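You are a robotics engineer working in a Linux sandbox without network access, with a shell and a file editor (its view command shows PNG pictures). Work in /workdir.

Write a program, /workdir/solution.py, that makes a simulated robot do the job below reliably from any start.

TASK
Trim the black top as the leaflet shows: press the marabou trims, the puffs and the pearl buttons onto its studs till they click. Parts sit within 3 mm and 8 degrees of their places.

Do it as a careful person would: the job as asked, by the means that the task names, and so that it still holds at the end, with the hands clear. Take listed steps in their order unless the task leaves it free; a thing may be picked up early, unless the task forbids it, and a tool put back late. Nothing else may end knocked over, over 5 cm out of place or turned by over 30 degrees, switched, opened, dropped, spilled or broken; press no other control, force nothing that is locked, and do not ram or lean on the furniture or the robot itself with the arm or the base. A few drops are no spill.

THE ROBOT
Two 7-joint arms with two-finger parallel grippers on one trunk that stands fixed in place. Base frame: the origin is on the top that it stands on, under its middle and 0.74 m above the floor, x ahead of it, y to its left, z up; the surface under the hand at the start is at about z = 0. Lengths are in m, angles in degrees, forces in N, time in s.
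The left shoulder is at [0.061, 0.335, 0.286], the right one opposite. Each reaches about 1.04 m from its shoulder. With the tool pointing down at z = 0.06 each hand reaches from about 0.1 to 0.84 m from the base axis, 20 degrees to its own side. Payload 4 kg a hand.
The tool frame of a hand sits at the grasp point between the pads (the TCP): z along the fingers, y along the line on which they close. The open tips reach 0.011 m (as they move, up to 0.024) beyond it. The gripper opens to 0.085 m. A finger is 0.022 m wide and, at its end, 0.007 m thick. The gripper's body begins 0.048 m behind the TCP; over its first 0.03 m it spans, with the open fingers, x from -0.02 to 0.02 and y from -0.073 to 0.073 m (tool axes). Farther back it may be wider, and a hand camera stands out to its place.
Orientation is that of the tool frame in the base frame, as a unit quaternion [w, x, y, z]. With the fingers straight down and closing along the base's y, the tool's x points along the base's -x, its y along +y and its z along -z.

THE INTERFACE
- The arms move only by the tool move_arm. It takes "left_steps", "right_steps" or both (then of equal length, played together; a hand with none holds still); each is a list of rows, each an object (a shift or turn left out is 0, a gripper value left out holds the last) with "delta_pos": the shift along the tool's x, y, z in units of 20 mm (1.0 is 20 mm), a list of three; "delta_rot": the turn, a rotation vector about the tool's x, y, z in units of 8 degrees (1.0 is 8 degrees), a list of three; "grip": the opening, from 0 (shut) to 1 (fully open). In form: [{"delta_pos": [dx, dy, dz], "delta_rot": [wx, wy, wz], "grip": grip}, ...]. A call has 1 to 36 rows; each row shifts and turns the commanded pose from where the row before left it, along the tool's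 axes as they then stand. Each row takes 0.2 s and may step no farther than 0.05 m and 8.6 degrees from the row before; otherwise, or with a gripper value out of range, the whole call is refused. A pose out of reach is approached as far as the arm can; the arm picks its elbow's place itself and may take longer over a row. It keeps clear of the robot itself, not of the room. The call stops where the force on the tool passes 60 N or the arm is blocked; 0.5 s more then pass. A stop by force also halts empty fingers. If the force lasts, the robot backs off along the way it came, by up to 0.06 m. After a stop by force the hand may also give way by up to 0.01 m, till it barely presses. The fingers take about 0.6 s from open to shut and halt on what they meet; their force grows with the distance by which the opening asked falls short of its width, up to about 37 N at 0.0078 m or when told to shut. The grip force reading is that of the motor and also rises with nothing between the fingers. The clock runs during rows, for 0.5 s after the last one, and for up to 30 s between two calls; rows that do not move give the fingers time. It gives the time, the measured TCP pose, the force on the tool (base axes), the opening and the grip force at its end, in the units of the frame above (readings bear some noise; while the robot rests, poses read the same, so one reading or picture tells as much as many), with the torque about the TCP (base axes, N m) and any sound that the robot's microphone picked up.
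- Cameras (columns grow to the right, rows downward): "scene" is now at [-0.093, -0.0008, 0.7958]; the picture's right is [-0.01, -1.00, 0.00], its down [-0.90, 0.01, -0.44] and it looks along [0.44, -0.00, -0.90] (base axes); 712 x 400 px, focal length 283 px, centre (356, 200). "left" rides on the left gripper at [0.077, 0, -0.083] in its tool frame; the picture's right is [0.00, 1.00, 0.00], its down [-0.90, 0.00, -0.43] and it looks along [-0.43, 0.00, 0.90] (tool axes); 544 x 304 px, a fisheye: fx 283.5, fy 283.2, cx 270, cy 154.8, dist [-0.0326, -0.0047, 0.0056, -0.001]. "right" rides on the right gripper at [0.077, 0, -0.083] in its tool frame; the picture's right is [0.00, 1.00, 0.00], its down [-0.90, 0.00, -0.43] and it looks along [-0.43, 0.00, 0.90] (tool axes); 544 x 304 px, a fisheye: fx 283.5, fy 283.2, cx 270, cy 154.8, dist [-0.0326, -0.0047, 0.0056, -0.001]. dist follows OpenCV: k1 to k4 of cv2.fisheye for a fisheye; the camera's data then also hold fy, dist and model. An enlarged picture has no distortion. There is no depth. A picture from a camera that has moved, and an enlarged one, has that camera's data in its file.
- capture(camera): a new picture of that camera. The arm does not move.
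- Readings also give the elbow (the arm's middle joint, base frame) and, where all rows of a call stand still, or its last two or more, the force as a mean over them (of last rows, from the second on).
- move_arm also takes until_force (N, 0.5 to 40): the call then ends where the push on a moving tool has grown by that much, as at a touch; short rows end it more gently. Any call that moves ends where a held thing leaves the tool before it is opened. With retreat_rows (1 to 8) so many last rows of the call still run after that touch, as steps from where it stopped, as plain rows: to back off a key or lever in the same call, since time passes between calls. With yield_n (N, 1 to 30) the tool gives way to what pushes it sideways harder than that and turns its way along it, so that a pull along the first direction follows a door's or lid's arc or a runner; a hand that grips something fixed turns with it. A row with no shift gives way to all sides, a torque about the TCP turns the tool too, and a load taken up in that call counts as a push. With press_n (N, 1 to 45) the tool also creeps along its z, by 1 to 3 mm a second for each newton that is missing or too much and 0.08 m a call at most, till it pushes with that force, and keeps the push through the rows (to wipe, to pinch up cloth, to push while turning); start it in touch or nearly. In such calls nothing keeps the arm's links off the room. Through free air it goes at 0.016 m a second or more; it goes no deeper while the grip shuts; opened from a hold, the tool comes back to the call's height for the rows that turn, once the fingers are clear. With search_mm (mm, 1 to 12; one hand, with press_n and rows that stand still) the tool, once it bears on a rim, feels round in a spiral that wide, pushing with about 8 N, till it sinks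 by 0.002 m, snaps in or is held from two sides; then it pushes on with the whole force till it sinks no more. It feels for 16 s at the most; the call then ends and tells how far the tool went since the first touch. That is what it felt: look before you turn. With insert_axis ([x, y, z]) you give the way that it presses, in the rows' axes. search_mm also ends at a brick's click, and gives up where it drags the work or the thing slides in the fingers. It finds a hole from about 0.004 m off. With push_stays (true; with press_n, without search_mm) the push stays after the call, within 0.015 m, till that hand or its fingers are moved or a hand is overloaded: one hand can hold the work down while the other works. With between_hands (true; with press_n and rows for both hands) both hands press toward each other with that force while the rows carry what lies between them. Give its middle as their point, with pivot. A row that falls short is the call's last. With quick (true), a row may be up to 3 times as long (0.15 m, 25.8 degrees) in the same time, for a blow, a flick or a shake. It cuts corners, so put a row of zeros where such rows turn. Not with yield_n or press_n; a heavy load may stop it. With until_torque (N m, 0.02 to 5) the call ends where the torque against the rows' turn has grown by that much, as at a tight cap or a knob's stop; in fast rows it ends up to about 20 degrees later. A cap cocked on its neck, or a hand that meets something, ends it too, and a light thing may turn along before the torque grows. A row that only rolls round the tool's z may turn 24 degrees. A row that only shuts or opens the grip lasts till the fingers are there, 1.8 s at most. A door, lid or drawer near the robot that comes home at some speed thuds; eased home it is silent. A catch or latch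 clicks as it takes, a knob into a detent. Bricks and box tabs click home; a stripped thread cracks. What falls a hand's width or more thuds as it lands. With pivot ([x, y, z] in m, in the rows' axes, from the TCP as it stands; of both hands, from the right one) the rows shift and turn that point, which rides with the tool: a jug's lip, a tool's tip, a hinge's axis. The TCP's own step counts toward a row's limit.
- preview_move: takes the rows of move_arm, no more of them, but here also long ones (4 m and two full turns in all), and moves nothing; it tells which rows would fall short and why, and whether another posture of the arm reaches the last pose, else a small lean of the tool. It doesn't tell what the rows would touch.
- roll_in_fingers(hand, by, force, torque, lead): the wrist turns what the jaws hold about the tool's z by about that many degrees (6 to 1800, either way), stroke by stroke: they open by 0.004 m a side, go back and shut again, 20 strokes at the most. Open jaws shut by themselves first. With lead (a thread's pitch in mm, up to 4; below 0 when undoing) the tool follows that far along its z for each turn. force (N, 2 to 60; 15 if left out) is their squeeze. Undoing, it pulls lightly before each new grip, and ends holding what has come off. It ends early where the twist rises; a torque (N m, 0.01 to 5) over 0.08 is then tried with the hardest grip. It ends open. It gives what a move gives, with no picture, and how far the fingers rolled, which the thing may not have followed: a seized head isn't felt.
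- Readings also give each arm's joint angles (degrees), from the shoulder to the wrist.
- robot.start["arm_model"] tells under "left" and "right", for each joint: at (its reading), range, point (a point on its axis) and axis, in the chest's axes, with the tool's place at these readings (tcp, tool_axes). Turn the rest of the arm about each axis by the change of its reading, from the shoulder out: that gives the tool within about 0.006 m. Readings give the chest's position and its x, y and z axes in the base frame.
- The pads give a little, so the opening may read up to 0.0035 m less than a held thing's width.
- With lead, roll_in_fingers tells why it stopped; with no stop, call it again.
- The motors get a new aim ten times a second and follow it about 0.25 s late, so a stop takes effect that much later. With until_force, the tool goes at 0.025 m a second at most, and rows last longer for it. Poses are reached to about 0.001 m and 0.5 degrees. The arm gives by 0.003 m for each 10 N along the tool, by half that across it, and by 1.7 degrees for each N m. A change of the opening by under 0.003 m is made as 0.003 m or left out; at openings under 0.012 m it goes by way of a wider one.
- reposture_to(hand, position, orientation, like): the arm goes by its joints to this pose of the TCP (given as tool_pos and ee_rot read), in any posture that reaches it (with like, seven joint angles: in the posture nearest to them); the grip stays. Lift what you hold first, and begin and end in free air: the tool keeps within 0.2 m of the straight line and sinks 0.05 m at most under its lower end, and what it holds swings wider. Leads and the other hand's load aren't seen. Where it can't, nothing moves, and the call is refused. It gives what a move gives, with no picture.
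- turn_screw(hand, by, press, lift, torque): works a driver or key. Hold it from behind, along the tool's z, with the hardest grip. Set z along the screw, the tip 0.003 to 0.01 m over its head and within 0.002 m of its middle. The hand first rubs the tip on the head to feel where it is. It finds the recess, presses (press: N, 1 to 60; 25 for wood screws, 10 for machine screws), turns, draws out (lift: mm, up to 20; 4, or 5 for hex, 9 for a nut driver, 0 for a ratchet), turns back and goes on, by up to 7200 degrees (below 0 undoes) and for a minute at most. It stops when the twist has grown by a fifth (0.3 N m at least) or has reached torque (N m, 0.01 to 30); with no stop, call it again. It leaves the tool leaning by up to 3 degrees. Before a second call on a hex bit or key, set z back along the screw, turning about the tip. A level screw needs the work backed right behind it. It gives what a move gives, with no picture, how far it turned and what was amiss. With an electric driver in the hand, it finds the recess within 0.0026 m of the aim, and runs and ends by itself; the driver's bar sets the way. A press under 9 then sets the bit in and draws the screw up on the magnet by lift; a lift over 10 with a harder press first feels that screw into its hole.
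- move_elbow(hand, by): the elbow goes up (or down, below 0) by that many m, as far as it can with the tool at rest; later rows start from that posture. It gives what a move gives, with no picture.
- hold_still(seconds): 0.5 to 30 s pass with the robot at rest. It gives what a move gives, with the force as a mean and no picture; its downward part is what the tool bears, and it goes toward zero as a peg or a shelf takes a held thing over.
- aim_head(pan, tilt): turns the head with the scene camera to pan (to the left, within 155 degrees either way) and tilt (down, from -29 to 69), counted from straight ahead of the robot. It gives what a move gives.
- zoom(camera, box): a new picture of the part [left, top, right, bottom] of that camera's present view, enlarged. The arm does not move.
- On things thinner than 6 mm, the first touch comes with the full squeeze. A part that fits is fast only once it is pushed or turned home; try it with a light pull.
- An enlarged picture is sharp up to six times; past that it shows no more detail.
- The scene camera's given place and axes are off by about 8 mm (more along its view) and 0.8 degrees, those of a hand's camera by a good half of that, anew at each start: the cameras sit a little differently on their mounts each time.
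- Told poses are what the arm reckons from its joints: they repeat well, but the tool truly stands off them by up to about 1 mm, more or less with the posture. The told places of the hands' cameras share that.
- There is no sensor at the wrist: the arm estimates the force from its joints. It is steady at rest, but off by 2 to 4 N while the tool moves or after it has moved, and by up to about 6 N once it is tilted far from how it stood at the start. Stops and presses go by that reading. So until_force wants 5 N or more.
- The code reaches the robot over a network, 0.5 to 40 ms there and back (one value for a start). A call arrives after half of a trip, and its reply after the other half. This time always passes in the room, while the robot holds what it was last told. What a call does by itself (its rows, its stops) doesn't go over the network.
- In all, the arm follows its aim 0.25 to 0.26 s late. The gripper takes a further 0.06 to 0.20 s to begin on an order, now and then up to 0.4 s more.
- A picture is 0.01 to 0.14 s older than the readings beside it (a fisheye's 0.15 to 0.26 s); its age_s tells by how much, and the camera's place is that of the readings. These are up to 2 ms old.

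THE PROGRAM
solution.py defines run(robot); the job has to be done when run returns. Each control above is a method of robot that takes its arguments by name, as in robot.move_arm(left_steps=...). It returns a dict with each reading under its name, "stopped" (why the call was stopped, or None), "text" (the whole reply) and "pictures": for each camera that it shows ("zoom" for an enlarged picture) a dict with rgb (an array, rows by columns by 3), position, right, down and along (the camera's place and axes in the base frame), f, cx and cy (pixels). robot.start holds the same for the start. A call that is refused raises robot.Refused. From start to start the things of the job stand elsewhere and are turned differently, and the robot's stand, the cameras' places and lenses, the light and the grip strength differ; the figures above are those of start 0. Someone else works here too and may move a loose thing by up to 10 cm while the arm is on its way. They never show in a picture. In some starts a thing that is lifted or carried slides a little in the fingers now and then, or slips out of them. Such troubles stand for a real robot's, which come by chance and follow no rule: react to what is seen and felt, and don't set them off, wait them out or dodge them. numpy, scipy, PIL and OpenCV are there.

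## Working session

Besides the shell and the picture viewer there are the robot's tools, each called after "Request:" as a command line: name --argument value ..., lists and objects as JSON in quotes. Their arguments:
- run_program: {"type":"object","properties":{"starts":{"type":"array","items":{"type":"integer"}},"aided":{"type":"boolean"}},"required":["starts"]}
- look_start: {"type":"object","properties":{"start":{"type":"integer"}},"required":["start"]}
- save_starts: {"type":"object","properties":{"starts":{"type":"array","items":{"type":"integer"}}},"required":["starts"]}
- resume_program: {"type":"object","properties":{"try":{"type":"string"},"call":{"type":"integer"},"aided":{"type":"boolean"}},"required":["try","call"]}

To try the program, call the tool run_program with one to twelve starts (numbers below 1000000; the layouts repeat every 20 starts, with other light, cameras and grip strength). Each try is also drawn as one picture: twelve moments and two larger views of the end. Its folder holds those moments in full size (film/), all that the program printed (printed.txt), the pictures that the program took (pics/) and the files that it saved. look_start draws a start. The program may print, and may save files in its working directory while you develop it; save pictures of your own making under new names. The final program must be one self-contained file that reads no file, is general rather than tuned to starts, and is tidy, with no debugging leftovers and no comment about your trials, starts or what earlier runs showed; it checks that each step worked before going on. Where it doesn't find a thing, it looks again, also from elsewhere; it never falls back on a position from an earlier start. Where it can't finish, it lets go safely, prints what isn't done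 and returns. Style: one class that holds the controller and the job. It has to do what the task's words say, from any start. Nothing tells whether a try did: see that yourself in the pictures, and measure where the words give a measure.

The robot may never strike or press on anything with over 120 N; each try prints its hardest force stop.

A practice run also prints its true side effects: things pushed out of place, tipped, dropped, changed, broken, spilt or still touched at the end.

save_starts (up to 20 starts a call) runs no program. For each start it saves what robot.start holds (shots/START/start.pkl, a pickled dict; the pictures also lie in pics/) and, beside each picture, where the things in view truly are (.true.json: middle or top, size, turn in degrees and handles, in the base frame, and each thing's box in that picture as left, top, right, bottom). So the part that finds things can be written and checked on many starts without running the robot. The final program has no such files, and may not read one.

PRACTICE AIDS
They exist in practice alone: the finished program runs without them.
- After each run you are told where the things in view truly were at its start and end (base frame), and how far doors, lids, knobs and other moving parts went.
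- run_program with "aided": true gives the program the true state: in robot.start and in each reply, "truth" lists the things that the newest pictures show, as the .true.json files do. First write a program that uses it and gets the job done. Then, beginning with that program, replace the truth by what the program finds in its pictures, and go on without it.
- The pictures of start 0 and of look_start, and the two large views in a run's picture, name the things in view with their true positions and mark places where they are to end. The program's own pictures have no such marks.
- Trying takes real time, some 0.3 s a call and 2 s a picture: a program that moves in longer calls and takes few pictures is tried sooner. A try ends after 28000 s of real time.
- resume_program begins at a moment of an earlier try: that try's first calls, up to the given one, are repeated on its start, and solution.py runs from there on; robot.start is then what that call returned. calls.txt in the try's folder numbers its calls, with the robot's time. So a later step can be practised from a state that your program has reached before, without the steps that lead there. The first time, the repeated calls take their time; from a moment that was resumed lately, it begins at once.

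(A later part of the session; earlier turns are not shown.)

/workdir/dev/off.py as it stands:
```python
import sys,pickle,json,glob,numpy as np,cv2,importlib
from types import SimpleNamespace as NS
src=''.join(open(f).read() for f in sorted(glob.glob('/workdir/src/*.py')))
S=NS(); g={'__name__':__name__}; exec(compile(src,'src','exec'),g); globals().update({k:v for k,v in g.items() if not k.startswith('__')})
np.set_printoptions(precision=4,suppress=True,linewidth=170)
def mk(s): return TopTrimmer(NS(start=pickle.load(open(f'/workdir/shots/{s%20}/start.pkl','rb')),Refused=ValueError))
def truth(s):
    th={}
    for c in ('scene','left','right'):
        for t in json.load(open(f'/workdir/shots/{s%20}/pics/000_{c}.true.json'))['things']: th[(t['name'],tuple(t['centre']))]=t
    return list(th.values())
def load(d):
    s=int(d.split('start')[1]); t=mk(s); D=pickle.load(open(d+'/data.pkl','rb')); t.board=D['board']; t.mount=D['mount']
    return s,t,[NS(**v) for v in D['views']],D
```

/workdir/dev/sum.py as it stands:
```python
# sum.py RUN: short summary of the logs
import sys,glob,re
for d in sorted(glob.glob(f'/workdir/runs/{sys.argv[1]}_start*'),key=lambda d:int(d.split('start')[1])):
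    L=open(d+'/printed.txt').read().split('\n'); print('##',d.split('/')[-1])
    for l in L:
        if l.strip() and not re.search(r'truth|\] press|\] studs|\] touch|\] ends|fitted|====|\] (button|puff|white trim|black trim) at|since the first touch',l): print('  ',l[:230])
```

```bash
cd /workdir; wc -l solution.py; python3 dev/sum.py 013 | awk '{k=substr($0,14,60)} !s[k]++ || /##/' | cut -c1-200 | head -70
```

```text
1209 solution.py
## 013_start0
   All parts have clicked onto their studs.
## 013_start1
   [ 358.2 s] something is in the way above the studs
   [ 363.1 s] the white trim goes back for a new grip
   [ 762.3 s] the puff goes back for a new grip
   Not done: white trim, puff, puff.
## 013_start3
   [ 181.5 s] the button has slipped out of the fingers
   [ 325.2 s] no loose button can be found
         ! move_arm 579.5 ['stopped in row 10 (left hand): the held thing left the tool; the commanded pose is now the measured one']
   [ 579.5 s] carry stopped: stopped in row 10 (left hand): the held thing left the tool; the commanded pose is now the measured one
   [ 579.5 s] the black trim has slipped out of the fingers
   Not done: button.
## 013_start7
## 013_start9
## 013_start11
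   [ 223.5 s] the white trim isn't between the fingers
   [ 381.0 s] the fingers didn't get the black trim
   [ 428.1 s] no black trim can be reached
         ! move_arm 451.9 ['stopped in row 13 (right hand): the held thing left the tool; the commanded pose is now the measured one']
   [ 451.9 s] carry stopped: stopped in row 13 (right hand): the held thing left the tool; the commanded pose is now the measured one
   [ 451.9 s] the puff has slipped out of the fingers
   [ 610.1 s] no loose puff can be found
   Not done: black trim, puff.
## 013_start12
   [ 119.6 s] the button isn't between the fingers
         ! move_arm 148.9 ['heard: pop']
         ! move_arm 475.1 ['stopped in row 26 (right hand): the held thing left the tool; the commanded pose is now the measured one']
   [ 475.1 s] carry stopped: stopped in row 26 (right hand): the held thing left the tool; the commanded pose is now the measured one
   [ 509.2 s] the black trim goes back for a new grip
   Not done: button, black trim.
## 013_start14
         ! move_arm 319.8 ['stopped in row 15 (right hand): the held thing left the tool; the commanded pose is now the measured one']
   [ 319.8 s] carry stopped: stopped in row 15 (right hand): the held thing left the tool; the commanded pose is now the measured one
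   Traceback (most recent call last):
     File "solution.py", line 1206, in run
       try: t.work()
            ~~~~~~^^
     File "solution.py", line 1172, in work
       if self.fill(place):
          ~~~~~~~~~^^^^^^^
     File "solution.py", line 1153, in fill
       self.search(place.kind)
       ~~~~~~~~~~~^^^^^^^^^^^^
     File "solution.py", line 803, in search
       view = self.peer_at(cells[choice])
     File "solution.py", line 789, in peer_at
       self.park(self.other(hand))
       ~~~~~~~~~^^^^^^^^^^^^^^^^^^
     File "solution.py", line 537, in park
       raise RuntimeError(f"the {hand} arm finds no way to its rest")
   RuntimeError: the right arm finds no way to its rest
```

```bash
cd /workdir; w(){ awk -v a=$2 -v b=$3 '/^\[/{t=substr($0,2,6)+0} t>=a&&t<=b' runs/013_start$1/printed.txt | grep -v "^=" | sed 's/{.yield_n.: 3}//; s/stopped in row//g' | cut -c1-175; echo ----; }; w 1 325 358; w 3 135 182;  w 3 555 600 | head -16; w 11 360 452|head -30;  w 12 121 152; w 12 450 482; w 14 300 325
```

```text
[ 337.8 s] white trim at [0.458 0.559] to [0.441 0.316 0.024] left lean 0 keep 0.02
      #46 truth u trim [0.457, 0.558, 0.01] in tool [ 0.  1. 19.] yaw 180.0 tilt 0 z [0.0, 0.019]
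      #47 truth u trim [0.457, 0.558, 0.01] in tool [ 0.  1. 19.] yaw 180.0 tilt 0 z [0.0, 0.019]
      #48 truth u trim [0.417, 0.314, 0.06] in tool [ 1.  0. 19.] yaw 90.0 tilt 0 z [0.05, 0.07]
[ 356.1 s] ends [-0.2  0.6] -> [nan 2.8] gap 0.0221
[ 356.1 s] studs [11] [[-0.1, -0.3]]
----
[ 135.2 s] touch off [ 0.1 -1.   1.8]
[ 136.9 s] press 15 : [ 0.2478 -0.0021  0.0515] F [-0.4, -2.0, 16.1] False
[ 138.6 s] press 25 : [ 0.2479 -0.0026  0.0504] F [-1.9, -2.7, 24.8] True
[ 140.3 s] press 2 : [ 0.2478 -0.0026  0.0504] F [2.0, 3.4, 2.0] False
[ 142.6 s] button at [ 0.218 -0.417] to [0.204 0.    0.024] right lean 17 keep 0.02
      #22 truth button [0.218, -0.418, 0.007] in tool [ 3. -1. 21.] yaw -49.0 tilt 0 z [0.0, 0.013]
      #23 truth button [0.218, -0.419, 0.007] in tool [ 3.  0. 21.] yaw -49.0 tilt 0 z [0.0, 0.013]
      #24 truth button [0.179, 0.0, 0.056] in tool [ 3. -0. 22.] yaw -49.0 tilt 0 z [0.049, 0.062]
[ 161.2 s] ends [-1. nan] -> [-1.8  nan] gap 0.0199
[ 161.2 s] studs [ 7  8  9 10 14] [[-0.1, -0.7], [-0.1, -0.7], [-0.1, -0.5], [-0.2, -0.3], [1.0, -0.5]]
[ 165.6 s] touch off [0.3 0.8 9. ]
[ 167.3 s] press 15 : [0.2093 0.0009 0.0602] F [0.1, 1.5, 15.2] False
      ! move_arm 171.9 ['the right tool went since the first touch: [0.0015, 0.0014, 0.0005]', ' 6 (right hand): the held thing left the tool; the commanded pose is now the me
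[ 171.9 s] press 15 {'search_mm': 4}: [0.2108 0.0025 0.0605] F [-0.2, 1.7, 1.8] False
[ 173.6 s] press 25 : [0.2117 0.0034 0.0586] F [-0.8, -1.5, 24.9] False
[ 175.4 s] press 35 : [0.2121 0.0035 0.0584] F [-1.5, 0.0, 33.4] False
[ 177.1 s] press 45 : [0.2128 0.0036 0.0582] F [-0.5, -0.2, 44.0] False
[ 178.8 s] press 45 : [0.2129 0.0037 0.0581] F [-1.1, 0.7, 46.2] False
[ 180.6 s] press 2 : [0.2111 0.0005 0.0603] F [1.9, 1.5, 3.1] False
[ 181.5 s] the button has slipped out of the fingers
----
[ 579.5 s] carry stopped:  10 (left hand): the held thing left the tool; the commanded pose is now the measured one
[ 579.5 s] the black trim has slipped out of the fingers
[ 582.6 s] black trim at [ 0.316 -0.324] to [ 0.157 -0.117  0.024] left lean 0 keep 0.02
      #63 truth u trim [0.316, -0.326, 0.01] in tool [-0. -2. 18.] yaw 48.0 tilt 0 z [0.0, 0.019]
      #64 truth u trim [0.315, -0.325, 0.01] in tool [-0. -0. 18.] yaw 48.0 tilt 0 z [0.0, 0.019]
      #65 truth u trim [0.133, -0.117, 0.059] in tool [ 0.  0. 19.] yaw 90.0 tilt 0 z [0.05, 0.069]
----
[ 381.0 s] the fingers didn't get the black trim
[ 384.9 s] black trim at [ 0.629 -0.243] to [ 0.518 -0.359  0.   ] right lean 33 keep 0.008
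      #52 truth u trim [0.629, -0.243, 0.01] in tool [32. -5. 25.] yaw 170.0 tilt 0 z [0.0, 0.019]
[ 395.4 s] the fingers didn't get the black trim
[ 399.1 s] black trim at [ 0.631 -0.24 ] to [ 0.518 -0.359  0.   ] right lean 32 keep 0.008
      #55 truth u trim [0.631, -0.241, 0.01] in tool [ 0. -1. 29.] yaw 169.0 tilt 0 z [0.0, 0.019]
[ 409.5 s] the fingers didn't get the black trim
[ 413.4 s] black trim at [ 0.633 -0.236] to [ 0.518 -0.359  0.   ] right lean 36 keep 0.008
      #58 truth u trim [0.632, -0.237, 0.01] in tool [-35.  -5.  22.] yaw 170.0 tilt 0 z [0.0, 0.019]
[ 424.5 s] the fingers didn't get the black trim
[ 428.1 s] no black trim can be reached
[ 428.1 s] puff at [0.292 0.247] to [ 0.506 -0.094  0.024] right lean 0 keep 0.02
      #61 truth u puff [0.292, 0.247, 0.014] in tool [ 1.  1. 17.] yaw -57.0 tilt 0 z [0.0, 0.028]
      #62 truth u puff [0.291, 0.247, 0.014] in tool [-0.  0. 17.] yaw -58.0 tilt 0 z [0.0, 0.028]
      ! move_arm 451.9 [' 13 (right hand): the held thing left the tool; the commanded pose is now the measured one']
[ 451.9 s] carry stopped:  13 (right hand): the held thing left the tool; the commanded pose is now the measured one
[ 451.9 s] the puff has slipped out of the fingers
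----
[ 121.8 s] button at [ 0.353 -0.371] to [ 0.347 -0.001  0.024] right lean 0 keep 0.02
      #21 truth button [0.353, -0.371, 0.007] in tool [ 2. -0. 19.] yaw 102.0 tilt 0 z [0.0, 0.013]
      #22 truth button [0.353, -0.372, 0.007] in tool [ 1.  1. 19.] yaw 102.0 tilt 0 z [0.0, 0.013]
      #23 truth button [0.325, 0.001, 0.057] in tool [ 2. -0. 19.] yaw 102.0 tilt 0 z [0.05, 0.063]
[ 137.0 s] ends [0.2 0.6] -> [-0.8 -0.2] gap 0.0202
[ 137.0 s] studs [ 7  9 10 13  2  3] [[-0.7, -0.3], [-0.2, 0.0], [-0.2, 0.1], [-0.3, -0.4], [-0.1, -0.7], [0.0, -0.3]]
[ 142.1 s] touch off [-0.4 -0.3 -0.5]
[ 143.8 s] press 15 : [ 0.3465 -0.0009  0.049 ] F [-2.3, -0.7, 15.7] False
[ 145.5 s] press 25 : [ 0.3461 -0.001   0.0487] F [-2.0, 0.4, 24.7] False
[ 147.2 s] press 35 : [ 0.346  -0.0011  0.0457] F [-1.9, -0.9, 34.5] True
      ! move_arm 148.9 ['heard: pop']
[ 148.9 s] press 2 : [ 0.3456 -0.0016  0.0458] F [2.8, 2.5, 2.8] False
[ 150.9 s] button at [ 0.609 -0.255] to [ 0.304 -0.001  0.024] right lean 10 keep 0.02
      #25 truth button [0.61, -0.255, 0.007] in tool [ 2. -1. 21.] yaw 75.0 tilt 0 z [0.0, 0.013]
      #26 truth button [0.61, -0.255, 0.007] in tool [ 2. -1. 21.] yaw 75.0 tilt 0 z [0.0, 0.013]
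      #27 truth button [0.28, 0.003, 0.056] in tool [ 1. -0. 21.] yaw 74.0 tilt 0 z [0.049, 0.063]
----
[ 450.4 s] press 2 : [0.2567 0.1169 0.0508] F [3.3, 6.6, 0.7] False
[ 452.8 s] black trim at [ 0.6  -0.46] to [ 0.257 -0.001  0.024] right lean 0 keep 0.02
      #56 truth u trim [0.6, -0.461, 0.01] in tool [ 0.  1. 18.] yaw -47.0 tilt 0 z [0.0, 0.019]
      #57 truth u trim [0.601, -0.46, 0.01] in tool [ 0. -0. 18.] yaw -47.0 tilt 0 z [0.0, 0.019]
      ! move_arm 475.1 [' 26 (right hand): the held thing left the tool; the commanded pose is now the measured one']
[ 475.1 s] carry stopped:  26 (right hand): the held thing left the tool; the commanded pose is now the measured one
[ 475.1 s] the black trim has slipped out of the fingers
[ 478.1 s] black trim at [ 0.255 -0.301] to [ 0.257 -0.001  0.024] left lean 0 keep 0.02
      #60 truth u trim [0.256, -0.301, 0.01] in tool [-1.  1. 17.] yaw -114.0 tilt 0 z [0.0, 0.019]
      #61 truth u trim [0.256, -0.301, 0.01] in tool [-1.  1. 17.] yaw -114.0 tilt 0 z [0.0, 0.019]
      #62 truth u trim [0.238, -0.004, 0.031] in tool [ 3. -5. 49.] yaw 88.0 tilt 15 z [0.018, 0.043]
      #62 truth u trim [0.233, 0.0, 0.062] in tool [-1. -0. 18.] yaw -90.0 tilt 0 z [0.052, 0.072]
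----
[ 319.8 s] carry stopped:  15 (right hand): the held thing left the tool; the commanded pose is now the measured one
[ 319.8 s] the black trim has slipped out of the fingers
[ 322.8 s] black trim at [ 0.439 -0.395] to [0.206 0.167 0.024] right lean 0 keep 0.02
      #45 truth u trim [0.44, -0.395, 0.01] in tool [-1. -1. 18.] yaw 82.0 tilt 0 z [0.0, 0.019]
      #46 truth u trim [0.441, -0.395, 0.01] in tool [-1.  0. 19.] yaw 82.0 tilt 0 z [0.0, 0.019]
      #47 truth u trim [0.182, 0.166, 0.058] in tool [ 0.  1. 19.] yaw 90.0 tilt 1 z [0.047, 0.069]
----
```

```bash
cd /workdir
w(){ awk -v a=$2 -v b=$3 '/^\[/{t=substr($0,2,6)+0} t>=a&&t<=b' runs/013_start$1/printed.txt | grep -v "^=" | sed 's/{.yield_n.: 3}//; s/stopped in row//g' | cut -c1-175; echo ----; }; w 12 160 200; awk '$2>355 && $2<360' runs/013_start1/calls.txt;  awk '$2>160 && $2<168' runs/013_start3/calls.txt; ls runs/013_start3/film; cd dev; python3 vw.py 4 340 013s3:24,25 013s1:48 013s12:27,62 013s14:47,48,49
```

```text
[ 175.8 s] ends [-0.8  nan] -> [-6. nan] gap 0.0202
[ 175.8 s] studs [ 7  8 10 14] [[0.2, -0.0], [0.2, 0.1], [0.5, 0.1], [0.6, 0.0]]
[ 179.5 s] touch off [ 1.5 -0.2  9.6]
[ 181.2 s] press 15 : [ 0.3083 -0.0077  0.0604] F [2.0, -1.3, 14.7] False
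      ! move_arm 184.3 ['the right tool went since the first touch: [-0.0015, -0.0019, 0.0007]', ' 6 (right hand): the held thing left the tool; the commanded pose is now the 
[ 184.3 s] press 15 {'search_mm': 4}: [ 0.3068 -0.0096  0.061 ] F [0.8, 1.2, 2.6] False
[ 186.0 s] press 25 : [ 0.3094 -0.0083  0.0598] F [-0.1, -1.6, 25.1] False
[ 187.7 s] press 35 : [ 0.3105 -0.0083  0.0594] F [-0.4, -2.6, 35.5] False
[ 189.4 s] press 45 : [ 0.3105 -0.0077  0.0581] F [-0.4, -1.8, 43.3] False
[ 191.1 s] press 45 : [ 0.311  -0.008   0.0581] F [0.3, -2.4, 45.2] False
[ 192.8 s] press 2 : [ 0.3073 -0.011   0.06  ] F [1.9, 2.1, 1.7] False
[ 193.7 s] the button has slipped out of the fingers
----
201 355.1 s move_arm
202 356.1 s hold_still
203 356.1 s zoom
204 357.1 s move_arm
205 358.2 s move_arm
206 359.1 s move_arm
89 160.2 s move_arm
90 161.2 s hold_still
91 161.3 s zoom
92 162.1 s move_arm
93 163.6 s move_arm
94 164.4 s move_arm
95 165.6 s move_arm
96 167.3 s move_arm
00_0s.png
01_30s.png
02_60s.png
03_94s.png
04_124s.png
05_160s.png
06_209s.png
07_273s.png
08_339s.png
09_489s.png
10_604s.png
11_710s.png
```

View /workdir/v/a.png

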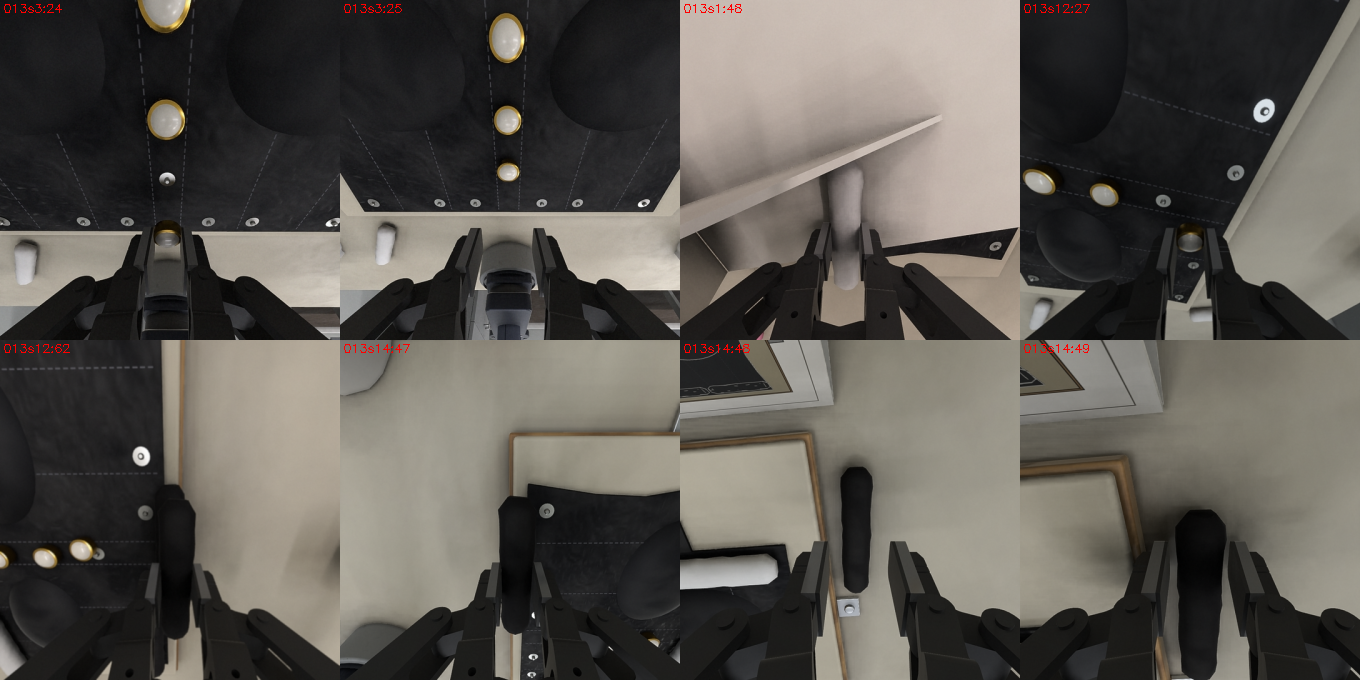

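```bash
cd /workdir; ls; wc -l src/*.py; cat src/0_head.py src/1_kin.py src/2_move.py
```

```text
__pycache__
dev
pics
runs
shots
solution.py
src
start0
v
  119 src/0_head.py
  139 src/1_kin.py
   84 src/2_move.py
  195 src/3_see.py
  292 src/4_parts.py
  147 src/5_plan.py
  200 src/6_job.py
 1176 total
"""Trims the black top: buttons, white trims, black trims and puffs, in the leaflet's order."""
import itertools
from dataclasses import dataclass
from types import SimpleNamespace

import cv2
import numpy as np
from scipy import ndimage
from scipy.optimize import least_squares
from scipy.spatial.transform import Rotation

HANDS = ("left", "right")
UP = np.array([0.0, 0.0, 1.0])

# The kit. The board's frame lies in the middle of the studs, x toward the straps.
ROW = (-0.155, -0.079, -0.038, 0.038, 0.079, 0.155)
STUDS = np.array([(0.0735, y) for y in ROW] + [(-0.1097, y) for y in ROW]
                 + [(0.0235, 0), (-0.0196, 0), (-0.0627, 0), (0.1385, -0.095), (0.1385, 0.095)])
PLACES = {"button": [(0.0235, 0), (-0.0196, 0), (-0.0627, 0)],
          "white trim": [(0.0735, -0.117), (0.0735, 0), (0.0735, 0.117)],
          "black trim": [(-0.1097, 0.117), (-0.1097, 0), (-0.1097, -0.117)],
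          "puff": [(0.1385, -0.095), (0.1385, 0.095)]}
SEAT_Z = 0.0237  # the foot of a part that sits on its stud before it clicks
STUD_Z = 0.0225
STUD_RADIUS = 0.0065
TOP_MIDDLE, TOP_HALF = np.array([-0.018, 0.0]), np.array([0.105, 0.175])

BOARD_MIDDLE, BOARD_HALF = np.array([0.015, 0.0]), np.array([0.149, 0.204])
BOARD_Z = 0.0215
CUP_MIDDLE, CUP_HALF = np.array([0.012, 0.089, BOARD_Z]), np.array([0.041, 0.059, 0.0135])
BRACKET_MIDDLE, BRACKET_HALF = np.array([-0.003, 0.218, 0.003]), np.array([0.013, 0.014, 0.004])
TABLE_FRONT, TABLE_RIGHT = -0.42, -0.6
LEAFLET_FOOT, LEAFLET_RIDGE = np.array([0.0965, 0.21, 0.0]), np.array([0.055, 0.21, 0.265])

# Each kind of part: half its length between the round ends, its outline as (radius, height),
# the height at which it is gripped, and how far above its foot the finger tips stay.
TRIM = dict(half=0.045, radius=0.011, outline=((0.009, 0.001), (0.011, 0.006), (0.011, 0.011), (0.008, 0.016), (0.003, 0.019)),
            waist=0.008, spare=0.004, carry=0.05)
KINDS = {
    "button": SimpleNamespace(half=0.0, radius=0.01, outline=((0.01, 0.0), (0.01, 0.0095), (0.004, 0.013)),
                              waist=0.005, spare=0.002, carry=0.05),
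    "white trim": SimpleNamespace(**TRIM),
    "black trim": SimpleNamespace(**TRIM),
    "puff": SimpleNamespace(half=0.0, radius=0.017, outline=((0.011, 0.001), (0.016, 0.007), (0.017, 0.013), (0.015, 0.02),
                                               (0.01, 0.026), (0.004, 0.028)), waist=0.012, spare=0.006, carry=0.06),
}

# The robot.
MAST = (((0, 0, 0), (0, 0, 0.03), 0.058), ((0, 0, 0), (0, 0, 0.3), 0.04), ((-0.02, 0, 0.3), (-0.12, 0, 0.8), 0.06))
FULL_GAP = 0.085
TIP = 0.024
WIDE = (-0.7, -0.55, 0.7, 0.3)
CLOSE = (-0.53, -0.55, 0.53, 0.53)
HAND_CAMERA = np.array([0.077, 0.0, -0.083])
HOVER = 0.075
RELEASE = 0.008
JOINT_MARGIN = np.radians([12, 6, 12, 3, 12, 6, 12])


@dataclass(eq=False)
class Part:
    """A part, or a place for one: the middle of its foot, its heading, and how well it was seen."""
    kind: str
    pos: np.ndarray
    yaw: float = 0.0
    whole: float = 1.0
    misfit: float = 0.0


def turn(axis, degrees):
    """Rotation matrix about the x, y or z axis."""
    return Rotation.from_euler(axis, degrees, degrees=True).as_matrix()


def pointing_down(yaw, pitch=0.0, roll=0.0):
    """Tool orientation; the hand's camera lies toward the heading `yaw`."""
    return turn("z", yaw) @ np.diag([1.0, -1.0, -1.0]) @ turn("y", pitch) @ turn("x", roll)


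def heading(vector):
    return np.degrees(np.arctan2(vector[1], vector[0]))


def wrap(angle, period=360.0):
    return (angle + period / 2) % period - period / 2


def to_segment(points, a, b):
    """Distance of each point from the segment a-b."""
    a, b = np.asarray(a, float), np.asarray(b, float)
    share = np.clip((points - a) @ (b - a) / max((b - a) @ (b - a), 1e-12), 0, 1)
    return np.linalg.norm(points - a - share[..., None] * (b - a), axis=-1)


def beyond(excess):
    """Distance from a box, given by how far each coordinate lies beyond the box's faces."""
    return np.linalg.norm(np.maximum(excess, 0), axis=-1) + np.minimum(excess.max(axis=-1), 0)


def corners(middle, half):
    return middle + np.array(list(itertools.product((-1, 1), repeat=len(half)))) * half


class TopTrimmer:
    def __init__(self, robot):
        self.robot = robot
        self.state = robot.start
        self.arms = {hand: self.read_arm_model(hand) for hand in HANDS}
        self.mount = {camera: np.zeros(6) for camera in HANDS + ("scene",)}
        self.board = None
        self.room = None
        self.scene_view = None
        self.table_tint = {}
        self.parts = []
        self.places = []
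        self.placed = []
        self.overview = []
        self.misses = []
        self.resting = {}

    # ------------------------------------------------------------------ kinematics

    def read_arm_model(self, hand):
        model = self.robot.start["arm_model"][hand]
        chest = np.array(self.robot.start["chest position"])
        chest_axes = np.array(self.robot.start["chest axes"]).T
        axes = np.array(model["axis"]) @ chest_axes.T
        axes /= np.linalg.norm(axes, axis=1)[:, None]
        cross = np.array([np.cross(np.eye(3), axis) for axis in axes])
        points = np.array(model["point"]) @ chest_axes.T + chest
        tcp = chest_axes @ model["tcp"] + chest
        return SimpleNamespace(
            at=np.radians(model["at"]), limits=np.radians(model["range"]), axes=axes,
            cross=cross, cross2=cross @ cross, points=points, tcp=tcp,
            tool=chest_axes @ np.array(model["tool_axes"]).T,
            shoulder=np.r_[points[0, :2], points[1, 2]],
            upper=np.linalg.norm(points[3] - points[1]), fore=np.linalg.norm(points[5] - points[3]),
            wrist=np.linalg.norm(tcp - points[5]))

    def forward(self, hand, q):
        """Tool position and orientation, and the joints' points and axes."""
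        arm = self.arms[hand]
        change = (q - arm.at)[:, None, None]
        turns = np.eye(3) + np.sin(change) * arm.cross + (1 - np.cos(change)) * arm.cross2
        rot, shift = np.eye(3), np.zeros(3)
        points, axes = np.empty((7, 3)), np.empty((7, 3))
        for i in range(7):
            points[i], axes[i] = rot @ arm.points[i] + shift, rot @ arm.axes[i]
            rot = rot @ turns[i]
            shift = points[i] - rot @ arm.points[i]
        return rot @ arm.tcp + shift, rot @ arm.tool, points, axes

    def follow(self, hand, q, pos, rot, rounds=6):
        """The joints after the least motion from q to a nearby pose, or None if out of range."""
        for _ in range(rounds):
            now, now_rot, points, axes = self.forward(hand, q)
            error = np.r_[pos - now, cv2.Rodrigues(rot @ now_rot.T)[0].ravel()]
            if np.linalg.norm(error) < 1e-3:
                limits = self.arms[hand].limits
                inside = (q > limits[:, 0] + JOINT_MARGIN) & (q < limits[:, 1] - JOINT_MARGIN)
                return q if inside.all() else None
            jacobian = np.vstack([np.cross(axes, now - points).T, axes.T])
            step = jacobian.T @ np.linalg.solve(jacobian @ jacobian.T + 1e-6 * np.eye(6), error)
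            q = q + step * min(1.0, 0.3 / np.abs(step).max())
        return None

    def posture(self, hand, pos, rot):
        """Joints for a tool pose with the elbow up, or None if there are none."""
        arm = self.arms[hand]
        reach = pos - arm.wrist * rot[:, 2] - arm.shoulder
        span = np.linalg.norm(reach)
        if not arm.upper - arm.fore + 0.1 < span < arm.upper + arm.fore - 0.012:
            return None
        bearing = np.arctan2(reach[1], reach[0])
        outward = np.array([np.cos(bearing), np.sin(bearing), 0.0])
        q = np.zeros(7)
        q[0] = bearing * arm.axes[0, 2]
        q[1] = np.arccos(reach[2] / span) - np.arccos(
            (arm.upper ** 2 + span ** 2 - arm.fore ** 2) / (2 * arm.upper * span))
        q[3] = np.arccos((span ** 2 - arm.upper ** 2 - arm.fore ** 2) / (2 * arm.upper * arm.fore))
        q[5] = np.pi - np.arctan2(rot[:, 2] @ outward, -rot[2, 2]) - q[1] - q[3]
        _, unrolled, _, axes = self.forward(hand, q)
        q[6] = np.arctan2(np.cross(unrolled[:, 0], rot[:, 0]) @ axes[6], unrolled[:, 0] @ rot[:, 0])
        return self.follow(hand, q, pos, rot, rounds=14)

    def joints(self, hand):
        return np.radians(self.state[hand + "_joint angles"])

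    def pose(self, hand):
        w, x, y, z = self.state[hand + "_ee_rot"]
        return np.array(self.state[hand + "_tool_pos"]), Rotation.from_quat([x, y, z, w]).as_matrix()

    def gap(self, hand):
        return self.state[hand + "_finger_gap"]

    # ------------------------------------------------------------------ clearances

    @staticmethod
    def hand_balls(pos, rot, gap):
        """Balls (x, y, z, radius) that cover the gripper, its camera and the wrist."""
        half = gap / 2
        side = [(x, half + 0.004, z, 0.004) for x in (-0.007, 0.007) for z in (0.020, 0.011)]
        side += [(x, y, z, r) for x in (-0.007, 0.007) for y, z, r in (
            (half + 0.011, 0.0, 0.008), (half + 0.026, -0.02, 0.012), (0.052 + 0.12 * gap, -0.05, 0.013))]
        side += [(0, 0.046, -0.072, 0.022), (0.05, 0.022, -0.16, 0.028)]
        middle = [(0, 0, -0.07, 0.03), (0, 0, -0.10, 0.04), (0, 0, -0.13, 0.04), (0, 0, -0.17, 0.042),
                  (0, 0, -0.21, 0.042), (0.083, 0, -0.097, 0.028), (0.05, 0, -0.11, 0.025)]
        balls = np.array(side + [(x, -y, z, r) for x, y, z, r in side] + middle)
        balls[:, :3] = balls[:, :3] @ rot.T + pos
        return balls

    def arm_balls(self, hand, q):
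        """Balls that cover the upper arm, and those that cover the forearm."""
        pos, _, points, _ = self.forward(hand, q)
        upper = np.linspace(np.r_[points[1], 0.06], np.r_[points[3], 0.06], 9)
        fore = np.linspace(np.r_[points[3], 0.055], np.r_[points[5], 0.05], 7)
        wrist = np.r_[0.8 * points[5] + 0.2 * pos, 0.048]
        return upper, np.vstack([fore, wrist])

    def robot_balls(self, hand, q):
        """Balls that cover one arm in posture q."""
        return np.vstack([*self.arm_balls(hand, q), self.hand_balls(*self.forward(hand, q)[:2], self.gap(hand))])

    def leaflet_clearance(self, points):
        """Distance of each point from the leaflet, a wedge that leans back toward the wall."""
        x, y, yaw = self.room.leaflet
        local = (points - [x, y, 0.0]) @ turn("z", yaw)
        slope = LEAFLET_RIDGE - LEAFLET_FOOT * [-1, 1, 1]
        before = (local - LEAFLET_RIDGE) @ [-slope[2], 0, slope[0]] / np.linalg.norm(slope)
        return beyond(np.stack([np.abs(local[..., 1]) - LEAFLET_FOOT[1],
                                np.maximum(before, local[..., 2] - LEAFLET_RIDGE[2])], axis=-1))

    def room_clearance(self, points):
        """Distance of each point from the walls, the leaflet, the head's mast and the arms' bases."""
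        room = self.room
        leaflet = self.leaflet_clearance(points)
        bases = [to_segment(points, arm.shoulder * [1, 1, 0], arm.shoulder) - 0.05 for arm in self.arms.values()]
        mast = [to_segment(points, a, b) - radius for a, b, radius in MAST]
        return np.minimum.reduce([room.back - points[:, 0], room.left - points[:, 1], leaflet, *bases, *mast])

    def clearance(self, hand, q, gap, other):
        """The least room that an arm has in posture q; `other` are the other arm's balls."""
        pos, rot, _, _ = self.forward(hand, q)
        upper, fore = self.arm_balls(hand, q)
        gripper = self.hand_balls(pos, rot, gap)
        balls = np.vstack([upper[4:], fore, gripper])
        gaps = [(self.room_clearance(balls[:, :3]) - balls[:, 3]).min()]
        for ours, theirs, keep in ((balls, other, 0.03), (gripper, upper, 0.0)):
            apart = np.linalg.norm(ours[:, None, :3] - theirs[:, :3], axis=2) - ours[:, 3:] - theirs[:, 3]
            gaps.append(apart.min() - keep)
        return min(gaps)

    def nearer_hands(self, spot):
        return sorted(HANDS, key=lambda hand: np.linalg.norm(self.arms[hand].shoulder - spot))

    @staticmethod
    def other(hand):
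        return HANDS[1 - HANDS.index(hand)]

    # ------------------------------------------------------------------ motion

    def call(self, control, **arguments):
        self.state = getattr(self.robot, control)(**arguments)
        return self.state

    def play(self, hand, rows, **options):
        """Plays rows; returns why they were stopped, or None."""
        for first in range(0, len(rows), 36):
            if self.call("move_arm", **{hand + "_steps": rows[first:first + 36]}, **options)["stopped"]:
                return self.state["stopped"]
        return None

    @staticmethod
    def line(start, end, step=0.03, degrees=7.0):
        """Poses along the straight way between two poses, without the first."""
        rotvec = Rotation.from_matrix(start[1].T @ end[1]).as_rotvec()
        count = int(np.ceil(max(np.linalg.norm(end[0] - start[0]) / step,
                                np.degrees(np.linalg.norm(rotvec)) / degrees, 1)))
        return [(start[0] + (end[0] - start[0]) * share, start[1] @ Rotation.from_rotvec(rotvec * share).as_matrix())
                for share in np.arange(1, count + 1) / count]

    def rows(self, hand, poses):
        """The rows that lead from the present pose through these."""
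        poses = [self.pose(hand)] + poses
        return [{"delta_pos": (a[1].T @ (b[0] - a[0]) / 0.02).tolist(),
                 "delta_rot": (Rotation.from_matrix(a[1].T @ b[1]).as_rotvec(degrees=True) / 8).tolist()}
                for a, b in zip(poses, poses[1:])]

    def move(self, hand, pos, rot, step=0.03, **options):
        return self.play(hand, self.rows(hand, self.line(self.pose(hand), (pos, rot), step)), **options)

    def set_gap(self, hand, gap):
        self.play(hand, [{"grip": float(np.clip(gap / FULL_GAP, 0, 1))}])

    def trace(self, hand, q, poses, gap, keep):
        """The posture of an arm that has followed poses from posture q; None if it can't with `keep` to spare."""
        for pos, rot in poses:
            q = self.follow(hand, q, pos, rot)
            if q is None or self.clearance(hand, q, gap, self.resting[self.other(hand)]) < keep:
                return None
        return q

    def swing_clearance(self, hand, start, end, other):
        """The least clearance on the way from one posture to another, joint by joint."""
        count = int(np.abs(end - start).max() / 0.06) + 2
        least = np.inf
        for q in np.linspace(start, end, count)[1:]:
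            lowest = self.hand_balls(*self.forward(hand, q)[:2], self.gap(hand))[:, 2].min()
            least = min(least, self.clearance(hand, q, self.gap(hand), other), lowest - 0.03)
            if least < 0:
                break
        return least

    def swing(self, hand, goal):
        """Takes an empty hand to a posture by its joints, through a high one if need be."""
        start, other = self.joints(hand), self.robot_balls(self.other(hand), self.joints(self.other(hand)))
        wanted = min([0.025] + [0.8 * self.clearance(hand, q, self.gap(hand), other) for q in (start, goal)])
        routes = [[goal]]
        for radius, share in itertools.product((0.36, 0.28), (0.5, 0.0, 1.0)):
            spot = self.arms[hand].shoulder + [radius, 0, -0.05]
            high = self.posture(hand, spot, pointing_down(0))
            for bearing in (start[0] + share * (goal[0] - start[0]), 0.0):
                routes.append([np.r_[bearing, high[1:6], q[6]] for q in (start, goal)] + [goal])
        for route in routes:
            legs = list(zip([start] + route, route))
            if all(self.swing_clearance(hand, a, b, other) >= wanted for a, b in legs):
                return all(self.reposture(hand, q) for q in route)
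        return False

    def reposture(self, hand, q):
        pos, rot, _, _ = self.forward(hand, q)
        x, y, z, w = Rotation.from_matrix(rot).as_quat()
        try:
            self.call("reposture_to", hand=hand, position=pos.tolist(), orientation=[w, x, y, z],
                      like=np.degrees(q).tolist())
        except self.robot.Refused as refusal:
            self.note(f"the {hand} arm can't take a posture: {refusal}")
            return False
        return not self.state["stopped"]

    def note(self, text):
        print(f"[{self.state['t']:6.1f} s] {text}")
```

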